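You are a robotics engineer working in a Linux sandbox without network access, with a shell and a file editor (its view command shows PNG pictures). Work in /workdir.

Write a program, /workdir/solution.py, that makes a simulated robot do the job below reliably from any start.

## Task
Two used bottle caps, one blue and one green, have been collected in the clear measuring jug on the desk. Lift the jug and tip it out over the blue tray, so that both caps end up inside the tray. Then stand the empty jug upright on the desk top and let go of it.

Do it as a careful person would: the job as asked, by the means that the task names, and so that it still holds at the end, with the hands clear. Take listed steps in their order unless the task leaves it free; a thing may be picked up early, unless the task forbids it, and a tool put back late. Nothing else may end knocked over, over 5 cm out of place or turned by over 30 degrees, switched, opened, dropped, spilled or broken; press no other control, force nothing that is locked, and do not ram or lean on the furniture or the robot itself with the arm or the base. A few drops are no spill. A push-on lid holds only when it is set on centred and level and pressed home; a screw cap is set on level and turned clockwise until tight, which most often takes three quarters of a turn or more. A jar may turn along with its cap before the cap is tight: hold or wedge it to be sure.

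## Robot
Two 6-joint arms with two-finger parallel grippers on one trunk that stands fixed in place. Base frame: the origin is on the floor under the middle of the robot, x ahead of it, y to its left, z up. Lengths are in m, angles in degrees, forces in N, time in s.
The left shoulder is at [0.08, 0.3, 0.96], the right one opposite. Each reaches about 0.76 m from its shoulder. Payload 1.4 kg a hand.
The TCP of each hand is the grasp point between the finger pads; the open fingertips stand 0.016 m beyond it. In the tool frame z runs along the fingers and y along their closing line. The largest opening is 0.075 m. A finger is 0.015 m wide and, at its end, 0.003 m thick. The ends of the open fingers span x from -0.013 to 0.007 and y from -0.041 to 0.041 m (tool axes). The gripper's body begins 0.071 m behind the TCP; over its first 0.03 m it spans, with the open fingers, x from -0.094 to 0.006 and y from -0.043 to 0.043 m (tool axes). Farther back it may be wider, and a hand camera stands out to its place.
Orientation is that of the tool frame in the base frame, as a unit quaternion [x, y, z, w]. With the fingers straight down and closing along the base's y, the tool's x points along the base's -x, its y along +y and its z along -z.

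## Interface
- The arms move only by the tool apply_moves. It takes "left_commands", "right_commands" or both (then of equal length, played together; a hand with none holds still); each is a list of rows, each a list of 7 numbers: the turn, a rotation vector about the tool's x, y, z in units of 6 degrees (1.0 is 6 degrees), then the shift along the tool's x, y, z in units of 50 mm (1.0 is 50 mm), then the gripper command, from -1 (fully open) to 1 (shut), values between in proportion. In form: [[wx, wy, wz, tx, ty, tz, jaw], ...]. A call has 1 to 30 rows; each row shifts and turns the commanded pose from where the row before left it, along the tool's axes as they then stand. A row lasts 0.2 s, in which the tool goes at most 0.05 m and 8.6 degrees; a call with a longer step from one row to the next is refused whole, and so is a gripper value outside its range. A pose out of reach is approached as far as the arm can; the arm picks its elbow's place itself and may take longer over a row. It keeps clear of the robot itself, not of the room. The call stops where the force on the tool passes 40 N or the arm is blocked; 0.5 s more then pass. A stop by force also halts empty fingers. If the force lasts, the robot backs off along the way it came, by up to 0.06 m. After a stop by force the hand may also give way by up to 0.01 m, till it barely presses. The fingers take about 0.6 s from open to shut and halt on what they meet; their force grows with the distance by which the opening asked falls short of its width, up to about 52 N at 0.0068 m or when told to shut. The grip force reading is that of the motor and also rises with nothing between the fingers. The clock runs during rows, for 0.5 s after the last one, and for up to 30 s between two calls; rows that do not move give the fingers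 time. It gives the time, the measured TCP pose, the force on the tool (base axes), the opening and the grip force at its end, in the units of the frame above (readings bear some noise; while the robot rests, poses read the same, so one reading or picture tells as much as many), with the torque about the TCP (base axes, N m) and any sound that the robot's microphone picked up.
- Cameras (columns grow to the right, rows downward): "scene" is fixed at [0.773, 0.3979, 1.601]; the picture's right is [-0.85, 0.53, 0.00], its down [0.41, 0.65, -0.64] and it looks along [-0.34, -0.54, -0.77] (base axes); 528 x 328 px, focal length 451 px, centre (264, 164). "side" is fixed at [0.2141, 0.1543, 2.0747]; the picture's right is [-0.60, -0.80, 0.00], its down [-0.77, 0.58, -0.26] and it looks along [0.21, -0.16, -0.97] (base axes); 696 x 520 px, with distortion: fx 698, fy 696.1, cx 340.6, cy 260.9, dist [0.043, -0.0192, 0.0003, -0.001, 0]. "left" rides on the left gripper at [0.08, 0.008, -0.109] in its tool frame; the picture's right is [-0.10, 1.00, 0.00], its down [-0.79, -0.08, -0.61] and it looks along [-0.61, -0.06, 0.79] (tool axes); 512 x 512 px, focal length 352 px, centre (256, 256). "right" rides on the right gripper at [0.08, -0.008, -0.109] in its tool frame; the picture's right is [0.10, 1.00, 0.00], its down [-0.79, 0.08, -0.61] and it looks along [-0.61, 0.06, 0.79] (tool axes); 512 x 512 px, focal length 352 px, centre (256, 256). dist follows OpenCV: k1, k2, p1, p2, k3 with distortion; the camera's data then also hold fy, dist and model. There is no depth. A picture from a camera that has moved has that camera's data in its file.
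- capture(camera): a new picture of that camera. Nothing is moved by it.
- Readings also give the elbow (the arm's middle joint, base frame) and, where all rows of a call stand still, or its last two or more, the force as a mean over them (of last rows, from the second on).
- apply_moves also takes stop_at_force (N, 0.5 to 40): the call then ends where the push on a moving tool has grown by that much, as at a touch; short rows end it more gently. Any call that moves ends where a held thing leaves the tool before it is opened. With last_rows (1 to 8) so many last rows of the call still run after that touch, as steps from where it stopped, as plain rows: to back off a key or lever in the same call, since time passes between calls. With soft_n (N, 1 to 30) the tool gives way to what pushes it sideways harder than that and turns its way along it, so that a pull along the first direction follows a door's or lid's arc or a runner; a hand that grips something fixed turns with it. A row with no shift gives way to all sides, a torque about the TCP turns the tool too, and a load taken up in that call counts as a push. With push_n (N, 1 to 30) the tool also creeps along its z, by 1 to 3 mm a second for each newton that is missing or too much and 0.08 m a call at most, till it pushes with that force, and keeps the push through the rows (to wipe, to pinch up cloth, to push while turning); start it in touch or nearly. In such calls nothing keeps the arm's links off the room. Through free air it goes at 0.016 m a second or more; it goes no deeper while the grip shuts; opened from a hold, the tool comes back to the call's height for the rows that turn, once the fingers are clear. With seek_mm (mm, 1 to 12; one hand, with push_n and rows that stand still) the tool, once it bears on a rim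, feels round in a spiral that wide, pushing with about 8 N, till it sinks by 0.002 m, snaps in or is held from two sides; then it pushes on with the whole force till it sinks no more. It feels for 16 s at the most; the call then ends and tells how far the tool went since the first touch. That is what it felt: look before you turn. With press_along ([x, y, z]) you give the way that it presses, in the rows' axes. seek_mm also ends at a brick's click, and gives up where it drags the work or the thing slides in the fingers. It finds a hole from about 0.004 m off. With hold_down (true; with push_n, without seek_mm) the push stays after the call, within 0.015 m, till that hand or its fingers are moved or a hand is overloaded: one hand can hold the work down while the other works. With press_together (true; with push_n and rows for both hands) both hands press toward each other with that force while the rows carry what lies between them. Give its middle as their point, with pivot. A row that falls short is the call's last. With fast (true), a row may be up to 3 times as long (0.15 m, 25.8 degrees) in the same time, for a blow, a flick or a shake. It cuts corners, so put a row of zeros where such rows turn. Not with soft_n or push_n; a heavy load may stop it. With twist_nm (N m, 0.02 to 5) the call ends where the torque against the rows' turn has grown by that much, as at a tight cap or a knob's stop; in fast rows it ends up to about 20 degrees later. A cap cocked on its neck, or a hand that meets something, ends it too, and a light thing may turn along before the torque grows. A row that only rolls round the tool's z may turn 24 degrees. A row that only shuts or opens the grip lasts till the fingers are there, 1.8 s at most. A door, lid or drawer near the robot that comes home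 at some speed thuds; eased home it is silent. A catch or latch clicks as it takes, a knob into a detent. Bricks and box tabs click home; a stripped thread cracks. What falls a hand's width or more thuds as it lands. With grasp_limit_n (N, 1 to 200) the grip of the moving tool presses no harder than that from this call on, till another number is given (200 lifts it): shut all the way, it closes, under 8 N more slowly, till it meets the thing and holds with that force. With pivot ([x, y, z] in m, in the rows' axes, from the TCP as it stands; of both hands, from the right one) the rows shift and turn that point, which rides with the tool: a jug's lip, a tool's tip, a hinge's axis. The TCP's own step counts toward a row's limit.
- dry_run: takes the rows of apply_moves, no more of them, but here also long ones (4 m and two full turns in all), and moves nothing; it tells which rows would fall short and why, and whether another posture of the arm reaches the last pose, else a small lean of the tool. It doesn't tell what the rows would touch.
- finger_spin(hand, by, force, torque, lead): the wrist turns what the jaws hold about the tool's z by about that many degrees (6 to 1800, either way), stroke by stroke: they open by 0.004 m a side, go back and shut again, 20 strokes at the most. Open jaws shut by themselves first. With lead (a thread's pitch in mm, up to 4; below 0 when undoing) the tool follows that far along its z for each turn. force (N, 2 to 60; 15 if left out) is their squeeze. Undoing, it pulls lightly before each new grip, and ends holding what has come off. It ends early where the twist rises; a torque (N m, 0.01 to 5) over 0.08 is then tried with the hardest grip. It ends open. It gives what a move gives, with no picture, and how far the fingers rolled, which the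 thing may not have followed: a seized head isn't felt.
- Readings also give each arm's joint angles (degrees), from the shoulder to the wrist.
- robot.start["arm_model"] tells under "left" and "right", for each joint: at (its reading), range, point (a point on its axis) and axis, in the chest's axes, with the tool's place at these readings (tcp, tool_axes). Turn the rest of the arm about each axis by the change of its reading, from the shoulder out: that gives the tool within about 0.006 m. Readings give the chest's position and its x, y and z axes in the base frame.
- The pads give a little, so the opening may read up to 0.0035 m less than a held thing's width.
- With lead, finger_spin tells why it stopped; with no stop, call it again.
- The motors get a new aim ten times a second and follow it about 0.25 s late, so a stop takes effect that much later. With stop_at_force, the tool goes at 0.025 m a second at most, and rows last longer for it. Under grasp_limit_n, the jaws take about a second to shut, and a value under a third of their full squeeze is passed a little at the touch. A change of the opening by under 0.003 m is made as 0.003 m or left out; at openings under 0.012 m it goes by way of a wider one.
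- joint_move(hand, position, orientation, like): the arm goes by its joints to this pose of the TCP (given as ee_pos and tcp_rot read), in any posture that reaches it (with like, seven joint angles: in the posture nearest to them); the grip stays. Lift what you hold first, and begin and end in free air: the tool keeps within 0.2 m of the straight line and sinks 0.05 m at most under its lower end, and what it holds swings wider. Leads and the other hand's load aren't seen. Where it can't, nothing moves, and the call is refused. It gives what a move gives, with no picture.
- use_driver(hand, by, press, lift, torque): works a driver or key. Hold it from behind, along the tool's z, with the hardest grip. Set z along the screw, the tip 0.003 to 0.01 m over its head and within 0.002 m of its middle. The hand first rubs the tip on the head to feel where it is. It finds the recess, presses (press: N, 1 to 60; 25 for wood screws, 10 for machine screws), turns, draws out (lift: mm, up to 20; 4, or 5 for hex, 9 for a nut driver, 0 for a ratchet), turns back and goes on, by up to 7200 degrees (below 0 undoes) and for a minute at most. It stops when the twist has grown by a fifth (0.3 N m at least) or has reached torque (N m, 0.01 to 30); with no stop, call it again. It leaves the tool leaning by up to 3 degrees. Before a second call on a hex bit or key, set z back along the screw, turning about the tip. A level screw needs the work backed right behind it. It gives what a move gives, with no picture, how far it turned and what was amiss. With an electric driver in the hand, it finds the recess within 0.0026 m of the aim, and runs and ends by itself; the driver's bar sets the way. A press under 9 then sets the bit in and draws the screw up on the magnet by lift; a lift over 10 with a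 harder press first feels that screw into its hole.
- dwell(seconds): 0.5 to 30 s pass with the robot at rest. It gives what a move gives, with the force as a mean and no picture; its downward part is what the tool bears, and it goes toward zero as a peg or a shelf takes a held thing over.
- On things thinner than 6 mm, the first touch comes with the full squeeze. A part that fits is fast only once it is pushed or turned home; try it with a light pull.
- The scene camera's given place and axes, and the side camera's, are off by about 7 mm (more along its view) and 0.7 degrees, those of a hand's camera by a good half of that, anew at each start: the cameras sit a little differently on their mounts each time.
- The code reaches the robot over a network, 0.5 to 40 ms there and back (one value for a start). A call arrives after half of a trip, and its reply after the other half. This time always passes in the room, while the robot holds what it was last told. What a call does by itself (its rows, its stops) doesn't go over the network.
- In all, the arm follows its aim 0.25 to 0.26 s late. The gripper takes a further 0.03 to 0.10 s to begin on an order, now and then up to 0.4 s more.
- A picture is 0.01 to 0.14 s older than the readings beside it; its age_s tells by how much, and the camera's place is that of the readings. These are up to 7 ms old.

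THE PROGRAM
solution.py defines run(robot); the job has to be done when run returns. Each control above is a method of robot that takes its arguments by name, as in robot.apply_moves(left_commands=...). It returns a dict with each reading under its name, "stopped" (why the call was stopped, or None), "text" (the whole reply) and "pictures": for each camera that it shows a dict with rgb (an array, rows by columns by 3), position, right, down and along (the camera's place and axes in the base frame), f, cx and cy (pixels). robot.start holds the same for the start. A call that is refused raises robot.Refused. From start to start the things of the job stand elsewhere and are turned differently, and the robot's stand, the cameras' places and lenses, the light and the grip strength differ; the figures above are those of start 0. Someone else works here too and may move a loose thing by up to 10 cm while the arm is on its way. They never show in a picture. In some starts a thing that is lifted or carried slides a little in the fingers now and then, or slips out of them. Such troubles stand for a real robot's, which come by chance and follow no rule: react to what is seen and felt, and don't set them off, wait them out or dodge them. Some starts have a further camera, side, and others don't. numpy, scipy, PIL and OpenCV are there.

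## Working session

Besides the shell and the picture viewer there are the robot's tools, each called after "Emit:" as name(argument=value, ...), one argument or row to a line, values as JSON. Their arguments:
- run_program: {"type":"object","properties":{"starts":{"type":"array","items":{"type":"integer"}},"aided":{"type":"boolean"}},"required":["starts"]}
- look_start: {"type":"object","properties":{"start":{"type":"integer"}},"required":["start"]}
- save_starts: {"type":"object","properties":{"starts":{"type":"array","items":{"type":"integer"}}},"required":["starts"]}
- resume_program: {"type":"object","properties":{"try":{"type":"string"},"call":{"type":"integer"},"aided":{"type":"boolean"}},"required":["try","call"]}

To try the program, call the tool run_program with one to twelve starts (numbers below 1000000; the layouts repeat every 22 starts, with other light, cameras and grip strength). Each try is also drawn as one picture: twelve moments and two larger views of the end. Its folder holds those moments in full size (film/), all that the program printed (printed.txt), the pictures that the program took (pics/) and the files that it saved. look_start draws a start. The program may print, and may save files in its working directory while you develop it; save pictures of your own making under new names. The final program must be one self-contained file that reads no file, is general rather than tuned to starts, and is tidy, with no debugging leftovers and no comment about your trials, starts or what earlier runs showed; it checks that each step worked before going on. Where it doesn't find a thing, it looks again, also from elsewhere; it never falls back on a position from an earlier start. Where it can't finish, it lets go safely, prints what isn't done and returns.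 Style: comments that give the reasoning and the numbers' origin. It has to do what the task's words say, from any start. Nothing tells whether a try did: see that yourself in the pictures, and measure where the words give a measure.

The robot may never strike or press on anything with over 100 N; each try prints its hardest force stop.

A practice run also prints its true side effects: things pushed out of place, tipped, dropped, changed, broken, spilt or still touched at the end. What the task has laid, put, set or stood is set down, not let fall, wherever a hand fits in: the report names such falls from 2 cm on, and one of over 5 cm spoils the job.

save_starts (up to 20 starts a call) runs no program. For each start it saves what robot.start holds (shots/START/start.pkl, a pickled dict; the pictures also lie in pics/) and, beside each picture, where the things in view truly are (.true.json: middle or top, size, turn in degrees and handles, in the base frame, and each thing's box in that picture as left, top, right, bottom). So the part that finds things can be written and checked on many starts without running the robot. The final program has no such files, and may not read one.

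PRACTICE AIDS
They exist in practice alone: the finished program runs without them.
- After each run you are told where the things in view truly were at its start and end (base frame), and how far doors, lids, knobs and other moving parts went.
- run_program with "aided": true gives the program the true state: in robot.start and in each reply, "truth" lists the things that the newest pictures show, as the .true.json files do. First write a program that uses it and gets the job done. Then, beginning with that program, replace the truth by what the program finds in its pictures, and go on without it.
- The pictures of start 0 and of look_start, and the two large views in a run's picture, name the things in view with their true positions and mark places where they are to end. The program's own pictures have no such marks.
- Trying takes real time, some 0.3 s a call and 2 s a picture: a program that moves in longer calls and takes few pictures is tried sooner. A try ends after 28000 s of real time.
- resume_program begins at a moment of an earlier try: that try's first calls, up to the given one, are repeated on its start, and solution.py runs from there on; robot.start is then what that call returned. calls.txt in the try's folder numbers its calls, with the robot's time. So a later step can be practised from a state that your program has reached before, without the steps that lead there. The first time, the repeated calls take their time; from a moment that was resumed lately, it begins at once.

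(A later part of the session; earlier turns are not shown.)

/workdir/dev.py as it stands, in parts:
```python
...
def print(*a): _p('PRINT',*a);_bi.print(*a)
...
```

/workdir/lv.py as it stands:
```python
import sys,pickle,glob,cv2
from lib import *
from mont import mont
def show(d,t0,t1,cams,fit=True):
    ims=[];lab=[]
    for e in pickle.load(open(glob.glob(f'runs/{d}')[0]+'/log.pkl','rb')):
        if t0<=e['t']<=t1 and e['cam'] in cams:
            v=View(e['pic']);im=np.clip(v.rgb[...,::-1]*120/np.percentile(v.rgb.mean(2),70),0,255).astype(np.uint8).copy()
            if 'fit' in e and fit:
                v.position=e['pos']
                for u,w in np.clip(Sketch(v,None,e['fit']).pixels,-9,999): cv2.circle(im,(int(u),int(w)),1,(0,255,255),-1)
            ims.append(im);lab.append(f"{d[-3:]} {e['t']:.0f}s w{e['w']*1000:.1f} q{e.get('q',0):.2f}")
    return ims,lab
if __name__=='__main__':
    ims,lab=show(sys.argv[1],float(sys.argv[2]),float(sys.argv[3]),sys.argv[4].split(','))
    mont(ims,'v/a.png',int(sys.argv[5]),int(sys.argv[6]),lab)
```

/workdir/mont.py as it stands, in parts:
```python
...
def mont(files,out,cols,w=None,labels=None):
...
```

```bash
cd /workdir && cat p3_vis.py
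```

```text
# ----------------------------------------------------------------------------------------- pictures

class View:
    """A picture, freed of its lens's distortion, with its camera's geometry."""

    def __init__(self, picture):
        self.rgb = np.asarray(picture['rgb'], np.float32)
        self.size = np.array(self.rgb.shape[1::-1])
        self.position = np.array(picture['position'], float)
        self.axes = Rotation.from_matrix([picture[k] for k in ('right', 'down', 'along')]).as_matrix()
        self.focal = picture['f']
        self.lens = np.array([[self.focal, 0, picture['cx'] - 0.5],     # pixel middles are whole numbers
                              [0, picture.get('fy', self.focal), picture['cy'] - 0.5], [0, 0, 1]])
        if 'dist' in picture:
            source = cv2.initUndistortRectifyMap(self.lens, np.array(picture['dist'], float), None, self.lens,
                                                 self.rgb.shape[1::-1], cv2.CV_32FC1)
            self.rgb = cv2.remap(self.rgb, *source, cv2.INTER_CUBIC, borderMode=cv2.BORDER_REPLICATE).clip(0)

    def project(self, points, poses=np.eye(4)):
        """The pixels of points, which are given in a pose's frame; for one pose or a stack of them."""
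        camera = (self.lens @ self.axes @ shift(*-self.position)[:3] @ poses).astype(np.float32)
        rays = camera[..., :3] @ points.reshape(-1, 3).T.astype(np.float32) + camera[..., 3:]
        pixels = rays[..., :2, :] / np.maximum(rays[..., 2:, :], 1e-3)
        return np.swapaxes(pixels, -1, -2).reshape(poses.shape[:-2] + points.shape[:-1] + (2,))

    def shows(self, pixels, border=2):
        return ((pixels > border) & (pixels < self.size - 1 - border)).all(-1)

    def plan(self, height):
        """The picture laid onto the level PLAN at that height, and where it covers it.

        Colours are shares of the picture's own grey, which takes out exposure and colour cast.
        """
        pixels = self.project(np.dstack([PLAN, np.full(PLAN.shape[:2], height)]))
        seen = self.shows(pixels)
        brightness = self.rgb.mean(2)
        grey = np.median(self.rgb[brightness >= np.median(brightness)], axis=0) + 1
        colours = cv2.remap(self.rgb, np.ascontiguousarray(pixels), None, cv2.INTER_LINEAR) / grey
        return (colours * seen[..., None]).astype(np.float32), seen


def sample(maps, channel, pixels, smooth=True):
    """A stack of maps read between its pixels or, which is quicker, at the nearest ones."""
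    rows, columns = maps.shape[1:]
    x = np.clip(pixels[..., 0], 0, columns - 1.001)
    y = np.clip(pixels[..., 1], 0, rows - 1.001)
    i, j = (np.floor(x), np.floor(y)) if smooth else (np.rint(x), np.rint(y))
    at = (j * columns + i).astype(int) + channel * rows * columns
    if not smooth:
        return maps.take(at)
    upper, lower = (maps.take(k) * (1 - x + i) + maps.take(k + 1) * (x - i) for k in (at, at + columns))
    return upper + (lower - upper) * (y - j)


# The camera sits some millimetres off its stated place. These are the offsets tried, in its own
# axes, and the outline of a fingertip as it sees it (tool axes, y from the pad's face outward).
MOUNT_OFFSETS = np.mgrid[-11:11.1:0.5, -11:11.1:0.5, -16:16.1].reshape(3, -1).T / 1000
FINGERTIP = np.array([[6, 6, -4], [6, 2.4, 16], [6, 0.2, 16], [-4, 0.2, 16], [-17.5, 0.2, 1]]) / 1000


def mount_votes(view, tool, width):
    """For each offset, how well the black fingertips then lie on dark-to-bright edges."""
    down, right = np.gradient(cv2.GaussianBlur(np.log(view.rgb.mean(2) + 10), (0, 0), 1))
    offsets = (MOUNT_OFFSETS @ view.axes)[:, None]
    votes = 0
    for side in (-1, 1):
        corners = carried(tool, (FINGERTIP + [0, width / 2, 0]) * [1, side, 1])
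        for a, b, count in zip(corners, corners[1:], (12, 2, 6, 6)):
            dx, dy = side * unit(view.project(b) - view.project(a))
            edge = np.tanh((down * dx - right * dy) / 0.15)
            points = a + np.outer((np.arange(count) + 0.5) / count, b - a)
            votes = votes + sample(edge[None], 0, view.project(points - offsets)).sum(1)
    return votes


# ----------------------------------------------------------------- tray, caps and desk, by colour

CELL = 0.003                                # about one pixel of the fixed cameras on the desk
PLAN = np.moveaxis(np.mgrid[0:1.1:CELL, -0.9:0.9:CELL], 0, -1)      # all that the arms can reach


def tones(colours):
    """Red, green and blue as logarithms, so that their differences do not change in a shadow."""
    return np.moveaxis(np.log(colours + 0.1), -1, 0)


def disc(radius):
    span = np.arange(-np.ceil(radius / CELL), np.ceil(radius / CELL) + 1) * CELL
    return np.clip((radius - np.hypot(*np.meshgrid(span, span))) / CELL + 0.5, 0, 1).astype(np.float32)


def weighted(values, kernel):
    kernel = (kernel / np.abs(kernel).sum()).astype(np.float32)
    return cv2.filter2D(values.astype(np.float32), -1, kernel, borderType=cv2.BORDER_CONSTANT)


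def peak(values):
    return np.unravel_index(values.argmax(), values.shape)


def distance_from(xy):
    return np.linalg.norm(PLAN - xy, axis=-1)


def outside_tray(tray, xy):
    """How far points lie outside the tray's rim; below zero inside it."""
    return (np.abs((xy - tray[:2, 3]) @ tray[:2, :2]) - TRAY_SIZE / 2).max(-1)


def find_tray(views):
    """The pose of a rectangle of the tray's size that is blue inside and not blue around, or None."""
    votes = voters = 0
    for view in views:
        colours, seen = view.plan(TRAY_RIM_Z)
        red, _, blue = tones(colours)
        is_blue = blue - red > 0.45         # the tray has about 1, grey things 0
        # Black and white things may be the robot in front of the tray, so they have no vote.
        votes_here = seen & (is_blue | ((colours.mean(2) > 0.37) & (colours.mean(2) < 1.5)))
        votes = votes + np.where(is_blue, 1, -1) * votes_here
        voters = voters + votes_here
    votes = (votes / np.maximum(voters, 1))[::2, ::2]
    patch = np.moveaxis(np.mgrid[-36:37, -36:37], 0, -1) * 2 * CELL
    best, tray = 0.3, None                  # a tray in full view scores 0.9, a half hidden one 0.4
    for heading in range(0, 180, 3):
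        outside = outside_tray(turn('z', heading), patch)
        inner = np.clip(0.5 - outside / (2 * CELL), 0, 1)
        fit = weighted(votes, inner - 0.5 * (1 - inner) * (outside < 0.03))
        if fit.max() > best:
            best, tray = fit.max(), shift(*PLAN[::2, ::2][peak(fit)], DESK_Z) @ turn('z', heading)
    return tray


def cap_spots(view, floor_z):
    """Two maps: how much bluer, and how much greener, a cap-sized spot is than its surroundings."""
    colours, seen = view.plan(floor_z + CAP_HEIGHT + WALL)
    red, green, blue = tones(colours)
    around = [np.round(2 * CAP_RADIUS / CELL * turn('z', a)[:2, 0]).astype(int) for a in range(0, 360, 45)]
    spots = []
    for tint in (blue - (red + green) / 2, green - np.maximum(red, blue)):
        middle = weighted(tint, disc(0.8 * CAP_RADIUS))
        # One neighbour may be the cap's mirror image in the jug's wall; the second strongest counts.
        ring = np.sort([np.roll(middle, offset, (0, 1)) for offset in around], axis=0)[-2]
        spots.append(np.maximum(middle - np.maximum(ring, 0), 0) * seen)
    return spots


def find_caps(view, tray):
    """The middle between a blue and a green cap that lie together outside the tray, or None."""
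    blue, green = cap_spots(view, DESK_Z)
    if tray is not None:
        blue, green = (spots * (outside_tray(tray, PLAN) > 0.01) for spots in (blue, green))
    apart = 2 * (FOOT_RADIUS - CAP_RADIUS) + 0.005          # as far as the jug's floor allows
    pair = np.sqrt(blue * cv2.dilate(green, (disc(apart) > 0.5).astype(np.uint8)))
    if pair.max() < 0.23:                   # caps behind glass give 0.3 to 0.8, other things under 0.2
        return None
    first = PLAN[peak(pair)]
    return (first + PLAN[peak(green * (distance_from(first) < apart + CELL))]) / 2


def holds_a_cap(view, jug):
    """Whether a cap shows on the floor of the jug, which stands or hangs upright."""
    inside = distance_from(jug[:2, 3]) < FOOT_RADIUS
    blue, green = cap_spots(view, jug[2, 3])
    return blue[inside].max() > 0.3 or green[inside].max() > 0.15


def caps_in_tray(view):
    """The colours of the caps that show through the tray's opening."""
    tray = find_tray([view])
    if tray is None:
        return set()
    colours, seen = view.plan(TRAY_RIM_Z)
    red, green, blue = np.moveaxis(cv2.blur(colours, (2, 2)), -1, 0)
    inside = seen & (outside_tray(tray, PLAN) < -0.012)
    bluish = inside & (blue - red > 0.25)
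    # The blue cap is more violet than the tray. This ratio changes with neither shade nor glare.
    hue = (green - red) / np.maximum(blue - red, 0.01)
    masks = {'green': inside & (green > 1.2 * np.maximum(red, blue) + 0.03),
             'blue': bluish & (hue < np.median(hue[bluish]) - 0.08)}
    # A cap on its edge covers about half of a cap's disc.
    return {name for name, mask in masks.items() if weighted(mask, disc(CAP_RADIUS)).max() > 0.25}


def clutter(view, near):
    """For each place, the share of the jug's footprint that does not show bare desk."""
    colours, seen = view.plan(DESK_Z)
    sample_area = seen & (distance_from(near) < 0.15)
    if not sample_area.any():
        return np.ones(PLAN.shape[:2])
    offset = tones(colours) - np.median(tones(colours)[:, sample_area], axis=1)[:, None, None]
    light = offset.mean(0)
    speck = light - cv2.morphologyEx(light, cv2.MORPH_OPEN, np.ones((13, 13)))      # crumbs up to 4 cm
    # Shadows keep the desk's hue and take at most half of its light.
    odd = ~seen | (speck > 0.25) | (light > 0.45) | (light < -0.7) | (np.ptp(offset, axis=0) > 0.3)
    return weighted(odd, disc(FOOT_RADIUS + 0.02))          # 2 cm for the fixed cameras' error


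# ---------------------------------------------------------------------------- the jug, by its edges

BINS = 12                                   # directions told apart in half a turn
EDGE, LINE, INK, BLANK = range(4)           # what a piece of the wire model looks like
SPACING = 8                                 # pixels between its pieces, about the edge filters' length
GOOD_FIT = 0.35                             # a true fit scores 0.45 to 0.85, chance about 0.2
GOOD_HELD_FIT = 0.4


def edge_maps(view, distance):
    """Evidence for edges (both senses), thin lines and red ink in each direction, at three blurs."""
    level = np.percentile(view.rgb.mean(2), 70)
    logs = np.log(view.rgb + 0.25 * level + 1)
    light, red = logs.mean(2), logs[..., 0] - logs[..., 1:].mean(2)
    # The black fingers have far stronger edges than glass has; they are blanked out.
    black = (cv2.blur(view.rgb.max(2), (3, 3)) < 0.38 * level) & (cv2.blur(red, (3, 3)) < np.median(red) + 0.2)
    black = cv2.morphologyEx(black.astype(np.uint8), cv2.MORPH_OPEN, np.ones((3, 3)))
    black = cv2.dilate(black, np.ones((7, 7))) > 0

    def response(image, kernel):
        """In units of the picture's grain, so that dim and bright pictures score alike."""
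        value = cv2.filter2D(image, -1, (kernel - kernel.mean()).astype(np.float32))
        return value / (1.48 * np.median(np.abs(value[~black][::7])) + 1e-6)

    ink = np.clip(0.0008 * view.focal / max(distance - 0.07, 0.05), 1.2, 4.5)    # half a tick's width
    y, x = np.mgrid[-12:13, -12:13]
    maps = np.zeros((4, BINS) + light.shape, np.float32)
    for k, angle in enumerate(np.arange(BINS) * np.pi / BINS):
        along, across = x * np.cos(angle) + y * np.sin(angle), y * np.cos(angle) - x * np.sin(angle)
        window = np.exp(-(along / 4.5) ** 2 / 2 - across ** 2 / 2)
        rise, line = response(light, across * window), response(light, (1 - across ** 2) * window)
        stroke = (1 - (across / ink) ** 2) * np.exp(-(along / 3) ** 2 / 2 - (across / ink) ** 2 / 2)
        # At its outline the glass is darker than what lies beside it, with a dark seam.
        maps[:, k] = (0.8 * rise - 0.6 * line, -0.8 * rise - 0.6 * line,
                      np.hypot(0.5 * rise, line), 0.7 * response(red, stroke))
    # Strong edges count little more than faint ones, and busy places, which fit anything, not at all.
    maps = np.log1p(np.maximum(maps, 0) ** 2 / 4).reshape((-1,) + light.shape)
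    for group in np.split(maps, [2 * BINS, 3 * BINS]):
        group -= cv2.blur(group.mean(0), (9, 9))
    maps = np.tanh(maps / 2)
    maps[:, black] = maps[:, [0, 1, -2, -1]] = maps[:, :, [0, 1, -2, -1]] = 0
    return [maps] + [np.array([cv2.GaussianBlur(cv2.dilate(m, np.ones((k, k))), (0, 0), k / 2.5) for m in maps])
                     for k in (3, 7)]


def wall_radius(z):
    return FOOT_RADIUS + (RIM_RADIUS - FOOT_RADIUS) * z / JUG_HEIGHT


def on_wall(angle, z, inset=0.0):
    angle, z = np.broadcast_arrays(np.radians(angle), z)
    radius = wall_radius(z) - inset
    return np.stack([radius * np.cos(angle), radius * np.sin(angle), z], -1)


def body_lines(eye):
    """The outer and inner outline, the rim and the foot's near edge, as seen from eye (jug frame)."""
    facing, heights = bearing(eye), (0.004, JUG_HEIGHT - 0.003)
    lines = [(on_wall(np.linspace(-145, 145, 41), JUG_HEIGHT + 0.001, WALL), LINE),     # less the spout
             (on_wall(facing + np.linspace(-80, 80, 19), 0.001), EDGE)]
    for inset, look, count in ((0, EDGE, 29), (WALL, LINE, 10)):
        graze = np.degrees(np.arccos(min(1, (wall_radius(eye[2]) - inset) / np.hypot(*eye[:2]))))
        z = np.linspace(*heights, count)
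        lines += [(on_wall(facing + graze, z, inset), look), (on_wall(facing - graze, z[::-1], inset), look)]
    return lines


def handle_lines(eye):
    """The handle's outline and the scale's ticks, which together give the jug's heading."""
    arc = np.radians(np.linspace(0, 90, 8))
    corner_x, _, corner_z = BEND_CENTRE
    x = np.r_[np.linspace(*UPRIGHT_X, 17)[:-1], corner_x + BEND_RADIUS * np.cos(arc),
              np.linspace(corner_x, RIM_RADIUS + WALL, 5)[1:]]
    z = np.r_[np.linspace(UPRIGHT_END_Z, corner_z, 17)[:-1], corner_z + BEND_RADIUS * np.sin(arc), [BAR_Z] * 4]
    spine = np.c_[x, 0 * x, z]
    along = unit(np.gradient(spine, axis=0))
    normal = unit(np.cross(along, spine - eye))

    def farthest(direction, along):
        """The point of the bar's section (a superellipse of power 3) farthest out that way, and how far."""
        half_axes = np.stack(np.broadcast_arrays(np.cross([0, 1, 0], along) * BAR_THICK, [0, BAR_WIDE, 0])) / 2
        share = (direction * half_axes).sum(-1)
        extent = (np.abs(share) ** 1.5).sum(0) ** (1 / 1.5)
        return ((np.sign(share) * np.sqrt(np.abs(share) / extent))[..., None] * half_axes).sum(0), extent

    side = farthest(normal, along)[0]
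    lines = [(spine - side, EDGE), ((spine + side)[::-1], EDGE)]
    # The upright's free end is a dome, as deep as the bar is thick.
    downward = unit(np.cross(normal[0], spine[0] - eye))
    arc = np.radians(np.linspace(15, 165, 9))[:, None]
    outward = np.cos(arc) * normal[0] - np.sin(arc) * downward * np.sign(downward[2])
    side, extent = farthest(outward, along[:1])
    dome = np.c_[side[:, :2] * extent[:, None], BAR_THICK ** 2 * outward[:, 2]]
    lines.append((spine[0] + dome / np.hypot(extent, BAR_THICK * outward[:, 2])[:, None], EDGE))
    for k, z in enumerate(TICK_Z):
        # The blank beyond both ends keeps a tick from sliding onto the numerals.
        end = TICK_TO[k % 2]
        lines += [(on_wall(np.linspace(TICK_FROM, end, 4 + 2 * (k % 2)), z), INK),
                  (on_wall([TICK_FROM - 3.5, TICK_FROM], z), BLANK), (on_wall([end, end + 3.5], z), BLANK)]
    return lines


def respaced(points, pixels):
    """A line's points set anew, SPACING apart in the picture: a line counts as much as it is long."""
    gone = np.cumsum(np.r_[0, np.minimum(np.linalg.norm(np.diff(pixels, axis=0), axis=1), 100)])
    marks = np.linspace(0, gone[-1], 2 + int(gone[-1] / SPACING))
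    return np.stack([np.interp(marks, gone, along) for along in points.T], 1)


class Sketch:
    """The wire model as it looks at one pose. It scores poses near that one."""

    def __init__(self, view, maps, jug, parts=(body_lines, handle_lines)):
        self.view, self.maps = view, maps
        eye = (view.position - jug[:3, 3]) @ jug[:3, :3]
        lines = [(respaced(points, view.project(points, jug)), look)
                 for part in parts for points, look in part(eye)]
        starts, ends = (np.vstack([points[cut] for points, _ in lines]) for cut in (np.s_[:-1], np.s_[1:]))
        look = np.concatenate([[look] * (len(points) - 1) for points, look in lines])
        self.points = (starts + ends) / 2
        self.pixels = view.project(self.points, jug)
        run = view.project(ends, jug) - self.pixels
        direction = np.round(bearing(run.T) / 180 * BINS).astype(int)
        self.channel = np.where(look == EDGE, direction % (2 * BINS),
                                direction % BINS + np.where(look == LINE, 2, 3) * BINS)
        self.weight = np.where(look == BLANK, -0.7, 1.0)

    def score(self, jugs, blur):
        used = self.view.shows(self.pixels, -60) & ((self.weight > 0) | (blur == 0))
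        pixels = self.view.project(self.points[used], jugs)
        return sample(self.maps[blur], self.channel[used], pixels, smooth=blur == 0) @ self.weight[used]

    def quality(self):
        """The mean evidence along the lines, where they are in the picture and not blanked out."""
        evidence = sample(self.maps[0], self.channel, self.pixels)[self.weight > 0]
        return evidence.sum() / max(np.count_nonzero(evidence), 25)


def track(view, guess, metres, degrees, maps=None):
    """Fit the jug near a guess that is uncertain by so much at the handle. Gives quality and pose."""
    maps = maps or edge_maps(view, np.linalg.norm(carried(guess, BAR_MIDDLE / 2) - view.position))
    random = np.random.default_rng(0)
    spread, pivot = np.repeat([metres, np.radians(degrees)], 3), carried(guess, BAR_MIDDLE)[0]

    def poses(x):
        return nudged(guess, x * spread, pivot)

    def scores(sketch, x, blur):
        return sketch.score(poses(x), blur) - 0.5 * (x * x).sum(-1)

    # Search steps are sized by how many pixels they move the model, not by metres.
    first = Sketch(view, maps, guess)
    shown = view.shows(first.pixels)
    slopes = (view.project(first.points, poses(0.01 * np.eye(6))) - first.pixels)[:, shown] / 0.01
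    metric = np.einsum('ipk,jpk->ij', slopes, slopes) / max(shown.sum(), 1)

    def climb(x, *stages):
        """Cross-entropy search; a stage gives its step in pixels, its blur and its rounds."""
        for pixels, blur, rounds in stages:
            sketch = Sketch(view, maps, poses(x))
            cover = np.linalg.inv(metric / pixels ** 2 + 2 * np.eye(6))
            for _ in range(rounds):
                tried = random.standard_normal((200, 6)) @ np.linalg.cholesky(cover).T
                best = tried[np.argsort(-scores(sketch, x + tried, blur))[:25]]
                x, cover = x + best.mean(0), (cover + best.T @ best / len(best)) / 2
        return scores(sketch, x, 0), tuple(x)

    tried, seeds = 1.2 * random.standard_normal((6000, 6)), []
    for x in tried[np.argsort(-scores(first, tried, 2))[:300]]:
        if len(seeds) < 8 and all((x - seed) @ metric @ (x - seed) > 7 ** 2 for seed in seeds):
            seeds.append(x)
    best = max(climb(seed, (3, 2, 6), (2, 1, 8), (1, 0, 6)) for seed in seeds)
    for pixels in (3, 1.5, 3, 1.5):
        best = max(best, climb(np.array(best[1]), (pixels, 1, 8), (1, 0, 10)))
    jug = poses(np.array(best[1]))
    # The round body fits at any heading, so the handle has to convince by itself.
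    return min(Sketch(view, maps, jug, [part]).quality() for part in (body_lines, handle_lines)), jug


def locate(view, xy):
    """Find the jug standing within 4 cm of xy, whichever way it is turned. Gives quality and pose."""
    upright = shift(*xy, DESK_Z)
    maps = edge_maps(view, np.linalg.norm(upright[:3, 3] + [0, 0, JUG_HEIGHT / 2] - view.position))
    random = np.random.default_rng(0)
    # First the round body. The camera is turned some degrees from its reading, which shows as the
    # jug swung about the camera.
    body = Sketch(view, maps, upright, [body_lines])
    spread = np.r_[0.018, 0.018, 0.005, np.radians([2.5, 2.5, 2.5])]
    jugs = nudged(upright, spread * random.standard_normal((12000, 6)), view.position)
    for keep, blur, jitter in ((400, 2, 0.12), (150, 1, 0.08), (60, 1, 0.05)):
        jugs = jugs[np.argsort(-body.score(jugs, blur))[:keep]]
        tried = np.array([nudged(jugs, jitter * spread * random.standard_normal((keep, 6)), view.position)
                          for _ in range(12)] + [jugs])
        jugs = tried[body.score(tried, 1).argmax(0), np.arange(keep)]
    # Then the handle, all round; the three best headings that differ get a full fit.
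    found, bodies = [], body.score(jugs, 1)
    for heading in range(0, 360, 3):
        turned = jugs @ turn('z', heading)
        total = bodies + Sketch(view, maps, turned[bodies.argmax()], [handle_lines]).score(turned, 1)
        found.append((total.max(), heading, turned[total.argmax()]))
    chosen = {}
    for _, heading, jug in sorted(found, key=lambda fit: -fit[0]):
        if len(chosen) < 3 and all(abs((heading - other + 180) % 360 - 180) > 12 for other in chosen):
            chosen[heading] = jug
    return max((track(view, jug, 0.005, 2.5, maps) for jug in chosen.values()), key=lambda fit: fit[0])




def find_held(view, tool, grip, first_grip):
    """Fit the jug at the fingers, also if it has turned in them since. Gives quality and pose."""
    last = tool @ np.linalg.inv(grip)
    maps = edge_maps(view, np.linalg.norm(carried(last, BAR_MIDDLE / 2) - view.position))
    random = np.random.default_rng(0)

    def fit(guess):
        # The handle lies behind the glass here and hardly shows, so all the lines count as one.
        jug = track(view, guess, 0.004, 3, maps)[1]
        sketch = Sketch(view, maps, jug)
        return sketch.score(jug, 0), sketch.quality(), jug

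    fits = [fit(last)]
    spin, move = between(last @ grip, fits[0][2] @ grip)
    if fits[0][1] > GOOD_HELD_FIT and np.linalg.norm(spin) < 3 and np.linalg.norm(move) < 0.003:
        return fits[0][1:]
    # It can twist between the pads, and swing down about them or with its bend sliding over them.
    rough, spread = [], np.r_[0.005, 0.002, 0.005, np.radians([2, 4, 4])]
    pinch = first_grip[:3, 3]
    for pivot, swings in ((pinch, range(-10, 41, 10)), (BEND_CENTRE, range(20, 91, 10))):
        for swing in swings:
            for twist in range(-20, 21, 10):
                twisted = nudged(swung(swing, pivot), np.radians([0, 0, 0, 0, 0, twist]), pinch)
                held = np.linalg.inv(first_grip) @ twisted
                jugs = tool @ nudged(held, spread * random.standard_normal((1500, 6)), np.zeros(3))
                scores = Sketch(view, maps, tool @ held).score(jugs, 2)
                rough.append((scores.max(), jugs[scores.argmax()]))
    fits += [fit(jug) for _, jug in sorted(rough, key=lambda found: -found[0])[:5]]
    return max(fits, key=lambda found: found[0])[1:]
```

```bash
cd /workdir && for s in 44 45; do echo == $s; grep -E "move|PRINT|!!|see_grip|LOOSEN" runs/024_start$s/trace.txt | sed -n '8,50p' | cut -c1-220; done
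```

```text
== 44
  23.5 #16 move take<work<run r [719.6 -76.5 896.8] err [-0.4  0.6  1.2] [-0.2  0.3  0.1] sag [-0.1 -0.1 -0.3  0.3  0.1  0. ] m17 w41.0 F0.1
  26.4    track see_grip<check_hold<take q0.72 [717.6  -2.4 763.3] h-88 l1.3 TCP [ 73.5  -3.5 134.8] yaw82 pit-1 roll100 w12.2
  29.0 #20 move carry<take<work r [718.3 -73.9 931.7] err [ -1.2  -0.7 -24.3] [ 3.4 -0.4 -2.2] sag [ 0.  -1.  -0.4 -2.  -0.2  0.2] m17 w12.2 F52.0
  30.7 #21 move carry<take<work r [ 718.3  -73.9 1017.5] err [-2.   0.9 -4.8] [ 0.6 -0.1 -0.8] sag [-0.1 -0.9 -1.2 -2.1 -0.1  0.6] m17 w12.2 F51.2
  31.9 LOOSEN 0.026 0.0265 0.7
  33.4 LOOSEN 0 0.0113 51.5
  33.4    track see_grip<check_hold<take q0.64 [ 731.6 -118.5  864.9] h-86 l52.9 TCP [ 90.6 -15.3 128. ] yaw83 pit9 roll153 w11.3
  33.4 PRINT Setback: the jug no longer sits square in the fingers.
  33.4    track see_grip<set_down<let_go q0.62 [ 732.9 -118.8  865.5] h-86 l53.0 TCP [ 90.2 -15.5 127.8] yaw84 pit9 roll153 w11.3
  40.8 #26 move carry<land<set_down r [707.2  20.7 971. ] err [-0.   2.2  0.1] [ 0.1  0.2 -2.8] sag [-0.1 -0.8 -1.  -2.3 -0.3  0.8] m-1 w11.3 F52.4
  42.0 #27 move carry<land<set_down r [707.2  20.7 951. ] err [ 1.2 -1.3 -0.2] [-0.3 -0.1 -2.5] sag [-0.1 -0.8 -1.  -2.3 -0.3  0.8] m-1 w11.3 F51.8
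  42.9 #28 move carry<land<set_down r [707.2  20.7 943. ] err [-0.2  1.9  6.9] [-0.4  0.3 -2.1] sag [-0.1 -0.1 -0.3  0.3  0.1  0. ] m-1 w11.2 F52.3
  48.8 #30 move rock_upright<set_down<let_go r [719.2 -75.9 898. ] err [0.8 0.6 1.9] [-0.   0.1  0.2] sag [-0.1 -0.1 -0.3  0.3  0.1  0. ] m17 w22.3 F0.0
  48.8    track see_grip<set_down<let_go q0.13 [720.4  18.5 761.4] h-73 l4.6 TCP [ 89.2 -16.8 140.5] yaw67 pit5 roll99 w22.3
  56.3 #32 move carry<land<set_down r [720.  -11.6 945.2] err [0.3 0.7 1.6] [-0.1  0.1 -0.1] sag [-0.1 -0.1 -0.3  0.3  0.1  0. ] m1 w22.3 F0.1
  57.4 #33 move carry<land<set_down r [720.  -11.6 937.2] err [ 0.4 -0.4  2.6] [-0.1  0.1 -0.1] sag [-0.1 -0.1 -0.3  0.3  0.1  0. ] m1 w22.3 F0.0
  58.5 #34 move carry<land<set_down r [720.  -11.6 929.2] err [0.2 0.7 2.7] [0.  0.1 0.1] sag [-0.1 -0.1 -0.3  0.3  0.1  0. ] m1 w22.3 F0.1
  59.7 #35 move carry<land<set_down r [720.  -11.6 921.2] err [1.3 0.1 1.1] [ 0.  -0.2 -0.2] sag [-0.1 -0.1 -0.3  0.3  0.1  0. ] m1 w22.3 F0.1
  60.8 #36 move carry<land<set_down r [720.  -11.6 913.2] err [ 0.   1.3 -1.4] [ 0.5 -0.2 -0.3] sag [-0.1 -0.1 -0.3  0.3  0.1  0. ] m1 w22.3 F0.0
  61.8 #37 move carry<land<set_down r [720.  -11.6 905.2] err [ 1.  -0.6 -0.2] [ 0.3 -0.3 -0.5] sag [-0.1 -0.1 -0.3  0.3  0.1  0. ] m1 w22.3 F0.0
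  62.7 #38 move carry<land<set_down r [720.  -11.6 897.2] err [0.6 1.  2.8] [0.1 0.3 0.1] sag [-0.1 -0.1 -0.3  0.3  0.1  0. ] m1 w22.3 F0.0
  68.4 #40 move rock_upright<set_down<let_go r [719.2 -75.9 898. ] err [1.  1.4 2.7] [-0.1 -0.1  0.1] sag [-0.1 -0.1 -0.3  0.3  0.1  0. ] m17 w22.3 F0.1
  68.4    track see_grip<set_down<let_go q0.12 [731.5  26.8 768. ] h-87 l3.8 TCP [ 92.8 -21.7 137.6] yaw81 pit-2 roll98 w22.3
  75.9 #42 move carry<land<set_down r [720.  -11.6 945.2] err [ 0.7 -0.1  2.9] [ 0.1  0.2 -0.2] sag [-0.1 -0.1 -0.3  0.3  0.1  0. ] m1 w22.3 F0.0
  77.1 #43 move carry<land<set_down r [720.  -11.6 937.2] err [0.5 0.6 3.1] [ 0.1  0.1 -0.1] sag [-0.1 -0.1 -0.3  0.3  0.1  0. ] m1 w22.3 F0.1
  78.2 #44 move carry<land<set_down r [720.  -11.6 929.2] err [0.  0.6 2. ] [ 0.3  0.  -0.4] sag [-0.1 -0.1 -0.3  0.3  0.1  0. ] m1 w22.3 F0.1
  79.3 #45 move carry<land<set_down r [720.  -11.6 921.2] err [0.9 0.5 0.8] [ 0.2  0.1 -0.2] sag [-0.1 -0.1 -0.3  0.3  0.1  0. ] m1 w22.3 F0.1
  80.5 #46 move carry<land<set_down r [720.  -11.6 913.2] err [0.3 0.3 3.7] [ 0.   0.2 -0.1] sag [-0.1 -0.1 -0.3  0.3  0.1  0. ] m1 w22.3 F0.1
  81.6 #47 move carry<land<set_down r [720.  -11.6 905.2] err [-0.8  0.8  1.4] [ 0.4  0.2 -0.2] sag [-0.1 -0.1 -0.3  0.3  0.1  0. ] m1 w22.3 F0.0
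  82.8 #48 move carry<land<set_down r [720.  -11.6 897.2] err [ 0.3 -0.1  1.5] [ 0.  -0.2 -0.2] sag [-0.1 -0.1 -0.3  0.3  0.1  0. ] m1 w22.3 F0.1
  88.5 #50 move rock_upright<set_down<let_go r [719.2 -75.9 898. ] err [ 0.1  0.3 -0.8] [ 0.1 -0.  -0.1] sag [-0.1 -0.1 -0.3  0.3  0.1  0. ] m17 w22.3 F0.0
  88.5    track see_grip<set_down<let_go q0.13 [710.2   1.7 750. ] h-78 l2.7 TCP [ 81.3 -13.7 144.7] yaw72 pit-1 roll103 w22.3
  98.0 #54 move back_out<let_go<work r [685.8 -65.  891.3] err [ 0.8 -0.4 -0.6] [-0.2  0.2  0.1] sag [ 0.1 -0.4 -0.1  0.4 -0.3 -0.1] m25 w41.2 F0.1
  99.9 #55 move back_out<let_go<work r [592.3 -13.5 913.7] err [-1.6  0.4  3.7] [-0.2  0.1  0.1] sag [ 0.  -0.  -0.4  0.3 -0.3 -0.1] m31 w41.2 F0.1
 102.7 #58 move travel<look_at<survey r [ 577.1 -142.5  981. ] err [ 2.4 -0.1  2.3] [-0.6 -0.6 -0. ] sag [-0.1 -0.  -0.2  0.7  0.4 -0.2] m22 w75.0 F0.1
 119.4 #60 move travel<look_at<places_for_jug r [ 402.2 -109.9 1058.8] err [-4.1  3.3  2.4] [-0.1  0.7 -0.2] sag [-0.5  0.2 -0.2  0.5  0.3 -0.3] m25 w75.0 F0.2
 121.7 #62 move travel<look_at<places_for_jug r [ 323.7 -300.  1058.8] err [-3.1 -2.6  1.1] [-0.2 -0.3  0.4] sag [ 0.3  0.6 -0.3  0.2  0.1 -0.1] m30 w75.0 F0.0
 126.4 #64 move travel<look_at<places_for_jug r [ 406.9  124.7 1058.8] err [-3.3  2.5 -7. ] [ 1.   0.3 -0.3] sag [ 0.1  0.3 -0.5  0.2  0.  -0.1] m22 w75.0 F0.1
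 126.4 PRINT Setback: the jug is not to be seen standing on the desk.
 130.0 #68 move travel<look_at<survey r [688.4 -21.7 967.5] err [-1.   1.1 -2.8] [ 0.3  0.1 -0.1] sag [ 0.   0.3 -0.7  0.2 -0.   0. ] m3 w75.0 F0.1
 143.4 #70 move travel<look_at<survey r [ 577.1 -142.5  981. ] err [ 0.8 -0.1  3.4] [-0.6 -0.1 -0.1] sag [ 0.   0.4 -0.7  0.3  0.1  0. ] m22 w75.0 F0.1
 160.3 #72 move travel<look_at<places_for_jug r [ 402.2 -109.9 1058.8] err [ 1.4 -0.3  3.5] [-0.6 -0.1  0.3] sag [ 0.1  0.5 -0.4  0.5  0.2 -0.1] m25 w75.0 F0.1
 162.6 #74 move travel<look_at<places_for_jug r [ 323.7 -300.  1058.8] err [-2.9  2.6  0.8] [-0.2  0.2 -0.2] sag [-0.4  1.  -0.6  0.3  0.3 -0.3] m30 w75.0 F0.1
== 45
  22.7 #16 move take<work<run r [728.9 -72.8 884.6] err [-0.2  0.4  1.3] [-0.2 -0.  -0. ] sag [-0.1 -0.1 -0.1  0.1  0.2  0.2] m20 w41.0 F0.1
  25.6    track see_grip<check_hold<take q0.61 [720.7  -8.2 745.7] h-88 l5.2 TCP [ 73.4  -4.  134.8] yaw81 pit-1 roll99 w12.2
  28.1 #20 move carry<take<work r [727.7 -70.  919.5] err [ -2.7  -0.6 -25.4] [ 3.2 -0.1 -2.8] sag [-0.  -0.9 -0.4 -1.7  0.   0.6] m20 w12.0 F52.2
  29.8 #21 move carry<take<work r [ 727.7  -70.  1005.3] err [-0.3 -1.2 -4.4] [ 0.8 -0.1 -0.9] sag [ 0.1 -0.9 -0.7 -2.2 -0.1  1. ] m20 w12.0 F51.6
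  29.8    track see_grip<check_hold<take q0.67 [722.5  -8.6 860.8] h-90 l5.8 TCP [ 73.4  -3.4 134.8] yaw81 pit-1 roll99 w12.0
  33.2 #23 move carry<pour<work r [ 535.  -136.  1015.6] err [0.4 0.3 6.9] [-1.  -0.1 -0.4] sag [-0.1 -0.6 -0.5 -2.1  0.3  1.3] m19 w12.0 F52.5
  34.3 LOOSEN 0.026 0.0263 1.1
  35.8 LOOSEN 0 0.0106 52.1
  35.8    track see_grip<check_hold<pour q0.65 [ 598.9 -191.4  892.6] h-54 l69.3 TCP [ 93.6 -14.8 124.3] yaw83 pit15 roll167 w10.6
  35.8 PRINT Setback: the jug no longer sits square in the fingers.
  41.6 #27 move set_down<let_go<work r [ 804.9 -165.5 1006.7] err [-0.2  1.1 -6.1] [0.7 0.3 0.5] sag [-0.1 -0.7 -0.7 -2.2 -0.1  0.5] m7 w10.6 F52.1
  41.6    track see_grip<set_down<let_go q0.66 [ 822.1 -249.7  871.9] h-65 l71.7 TCP [ 94.2 -13.3 123. ] yaw83 pit15 roll168 w10.6
  44.8 #29 move carry<land<set_down r [798.3 -22.1 949.8] err [-26.3 -11.2 -41.3] [ 3.4 -1.3 -3.5] sag [-0.2 -0.1 -3.3 -1.7 -0.2  0.5] m-8 w10.5 F52.4
  45.5 #30 move carry<land<set_down r [798.3 -22.1 929.8] err [-24.5 -11.5   5.2] [-0.9  0.5  1. ] sag [-0.2 -0.1 -3.3 -1.7 -0.2  0.5] m-8 w10.6 F52.3
  46.2 #31 move carry<land<set_down r [798.3 -22.1 921.8] err [-24.  -12.1  16.6] [-1.6  0.6  1.8] sag [-0.1 -0.1 -0.1  0.1  0.2  0.2] m-8 w10.6 F52.0
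  53.1 #33 move rock_upright<set_down<let_go r [ 804.9 -165.5  885.9] err [-1.3 -0.7 -5.8] [ 0.8 -0.2 -0. ] sag [-0.1 -0.1 -0.1  0.1  0.2  0.2] m6 w21.6 F0.0
  53.1    track see_grip<set_down<let_go q0.18 [ 795.9 -250.9  736.4] h-108 l66.3 TCP [ 97.6  -1.1 135.5] yaw97 pit-2 roll162 w21.6
  61.3 #35 move carry<land<set_down r [807.8 -97.6 927.6] err [ 1.  -0.2  0.2] [-0.   0.2 -0. ] sag [-0.1 -0.1 -0.1  0.1  0.2  0.2] m1 w21.6 F0.0
  62.4 #36 move carry<land<set_down r [807.8 -97.6 919.6] err [-0.2 -0.2  0.5] [ 0.1  0.3 -0.2] sag [-0.1 -0.1 -0.1  0.1  0.2  0.2] m1 w21.6 F0.0
  63.5 #37 move carry<land<set_down r [807.8 -97.6 911.6] err [ 0.4  0.5 -2. ] [ 0.7 -0.  -0.4] sag [-0.1 -0.1 -0.1  0.1  0.2  0.2] m1 w21.6 F0.1
  64.5 #38 move carry<land<set_down r [807.8 -97.6 903.6] err [0.2 0.2 3.6] [-0.2 -0.   0.4] sag [-0.1 -0.1 -0.1  0.1  0.2  0.2] m1 w21.6 F0.0
  69.5 #40 move rock_upright<set_down<let_go r [ 804.9 -165.5  885.9] err [ 0.1 -0.2  1.8] [0.1 0.1 0.4] sag [-0.1 -0.1 -0.1  0.1  0.2  0.2] m6 w21.6 F0.0
  69.5    track see_grip<set_down<let_go q0.19 [ 798.3 -241.9  743.8] h-93 l65.4 TCP [ 99.1  -1.8 129.5] yaw90 pit2 roll161 w21.6
  77.1 #42 move carry<land<set_down r [807.8 -97.6 927.6] err [-0.3  0.  -6. ] [ 0.6  0.1 -0.1] sag [-0.1 -0.1 -0.1  0.1  0.2  0.2] m1 w21.6 F0.2
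  77.8 #43 move carry<land<set_down r [807.8 -97.6 919.6] err [-0.3  0.3  3.8] [-0.   0.3 -0. ] sag [-0.1 -0.1 -0.1  0.1  0.2  0.2] m1 w21.6 F0.0
  82.6 #45 move rock_upright<set_down<let_go r [ 804.9 -165.5  885.9] err [ 0.5 -0.8  2.7] [-0.   0.3  0.3] sag [-0.1 -0.1 -0.1  0.1  0.2  0.2] m6 w21.6 F0.0
  82.6    track see_grip<set_down<let_go q0.18 [ 781.7 -223.3  754.1] h-110 l67.6 TCP [100.9   2.5 108.2] yaw97 pit-12 roll162 w21.6
  91.9 #49 move back_out<let_go<work r [ 772.2 -155.6  883.1] err [ 0.  -0.6 -1.6] [0.  0.4 0.2] sag [ 0.1 -0.1 -0.1 -0.1 -0.3 -0.1] m15 w40.6 F0.0
  93.8 #50 move back_out<let_go<work r [ 679.4 -102.5  904.9] err [-0.9  1.9  0.5] [-0.4 -0.2 -0.2] sag [-0.   0.  -0.7  0.7 -0.2  0.2] m20 w40.6 F0.1
  96.7 #53 move travel<look_at<survey r [709.2 -52.8 967.5] err [-2.  -1.6 -0.3] [ 0.7 -0.3  0.1] sag [ 0.   0.2 -0.7  0.2  0.   0.2] m1 w74.6 F0.0
 101.1 #55 move travel<look_at<survey r [ 653.  -220.7  981. ] err [ 0.7 -0.9 -1.2] [0.1 0.1 0.4] sag [ 0.1  0.  -0.7  0.3 -0.1 -0.1] m21 w74.6 F0.1
 117.0 #57 move travel<look_at<places_for_jug r [ 402.2 -109.9 1058.8] err [-0.6 -0.1  7.1] [-1.   0.1 -0.4] sag [ 0.1  0.4 -0.3  0.3 -0.1  0.1] m25 w74.6 F0.1
 119.9 #59 move travel<look_at<survey r [684.5 -51.9 967.5] err [-1.8 -0.6 -4.7] [ 0.8 -0.1  0.2] sag [ 0.1  0.4 -0.7  0.1 -0.1  0.1] m8 w74.6 F0.0
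 125.5 #61 move travel<look_at<places_for_jug r [ 323.7 -300.  1058.8] err [ 0.4 -1.6  2.5] [-0.7 -0.5 -0. ] sag [ 0.1  0.6 -0.7  0.4  0.3  0. ] m30 w74.6 F0.1
 129.9 #63 move travel<look_at<places_for_jug r [ 406.9  124.7 1058.8] err [-1.9  1.8 -3.9] [ 0.7  0.4 -0.2] sag [ 0.   0.3 -0.5  0.2  0.1  0.1] m22 w74.6 F0.1
 134.8 #65 move travel<park<use r [ 289.3 -460.7 1039.9] err [ 0.8 -1.7 -2.3] [-0.4  0.9  0.1] sag [ 0.4 -0.2 -0.  -0.1 -0.3  0.2] m35 w74.6 F0.1
 139.9 #66 move travel<look_at<survey l [744.7  66.8 967.5] err [-23.4   8.3 -27.5] [ 2.1 -0.4  0. ] sag [-0.   2.4 -4.7  3.3  0.1  0.1] m-7 w75.0 F0.0
 145.8 #68 move travel<park<use l [ 289.3  460.5 1039.9] err [3.4 2.9 7.9] [ 0.2  1.9 -0.1] sag [-0.1  0.2 -0.4  0.3  0.2  0. ] m35 w75.0 F0.1
 150.7 #69 move travel<look_at<survey r [ 809.1 -100.   967.5] err [-78.  -10.9 -56.7] [ 4.7 -0.4  0.1] sag [ 0.2  0.9 -4.6  1.2 -0.2  0.2] m-22 w74.6 F0.1
 150.7 PRINT Setback: the jug is not to be seen standing on the desk.
 168.4 #73 move travel<look_at<survey r [709.3 -51.5 967.5] err [ 2.1  4.1 19. ] [-2.2  0.4  0. ] sag [ 0.   0.8 -1.7  0.6 -0.1 -0.1] m1 w74.6 F0.1
 172.6 #75 move travel<look_at<survey r [ 653.  -220.7  981. ] err [-0.3 -0.6 -7.5] [ 1.  -0.1  0. ] sag [ 0.1  0.  -1.5  0.4 -0.1 -0.1] m21 w74.6 F0.0
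 188.3 #77 move travel<look_at<places_for_jug r [ 402.2 -109.9 1058.8] err [ 2.2  1.1 14.7] [-1.8  0.2 -0.4] sag [ 0.1  0.3  0.2  0.2 -0.2  0.1] m25 w74.6 F0.1
```

```bash
cd /workdir && ls runs/024_start44 runs/024_start44/film | head -50; cat mont.py; python3 - <<'E'
from lv import *
a,l=show('024_start44',33,49,['right','left'])
b,m=show('024_start45',35,54,['right','left'])
c,n=show('024_start55',20,100,['right','left'])
print(l,m,n)
mont(a+b+c[-5:],'v/a.png',4,380,l+m+n[-5:])
E
```

```text
runs/024_start44:
calls.txt
film
film.png
log.pkl
pics
printed.txt
solution.py
trace.txt

runs/024_start44/film:
00_0s.png
01_16s.png
02_43s.png
03_62s.png
04_88s.png
05_100s.png
06_143s.png
07_186s.png
08_244s.png
09_283s.png
10_332s.png
11_375s.png
import sys,cv2,numpy as np,os
def mont(files,out,cols,w=None,labels=None):
    ims=[cv2.imread(f) if isinstance(f,str) else f for f in files]
    ims=[i if i is not None else np.zeros((100,100,3),np.uint8) for i in ims]
    if w: ims=[cv2.resize(i,(w,int(i.shape[0]*w/i.shape[1])),interpolation=cv2.INTER_AREA if w<i.shape[1] else cv2.INTER_CUBIC) for i in ims]
    H=max(i.shape[0] for i in ims);W=max(i.shape[1] for i in ims)
    rows=(len(ims)+cols-1)//cols
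    M=np.zeros((rows*H,cols*W,3),np.uint8)
    for k,i in enumerate(ims):
        r,c=divmod(k,cols);M[r*H:r*H+i.shape[0],c*W:c*W+i.shape[1]]=i
        if labels: cv2.putText(M,str(labels[k]),(c*W+3,r*H+16),0,0.55,(0,255,255),2)
    cv2.imwrite(out,M)
if __name__=='__main__':
    cam=sys.argv[1];a,b=int(sys.argv[2]),int(sys.argv[3])
    mont([f'shots/{s}/pics/000_{cam}.png' for s in range(a,b)],sys.argv[4],int(sys.argv[5]),int(sys.argv[6]),list(range(a,b)))
['t44 33s w11.3 q0.64', 't44 33s w11.3 q0.62', 't44 49s w22.3 q0.13'] ['t45 36s w10.6 q0.65', 't45 42s w10.6 q0.66', 't45 53s w21.6 q0.18'] ['t55 20s w41.0 q0.71', 't55 22s w41.0 q0.73', 't55 25s w41.0 q0.70', 't55 28s w12.2 q0.63', 't55 34s w12.1 q0.71', 't55 38s w12.1 q0.64', 't55 41s w12.1 q0.65', 't55 44s w12.1 q0.68', 't55 61s w11.6 q0.63', 't55 75s w22.4 q0.71', 't55 81s w41.4 q0.71', 't55 88s w75.0 q0.00']
```

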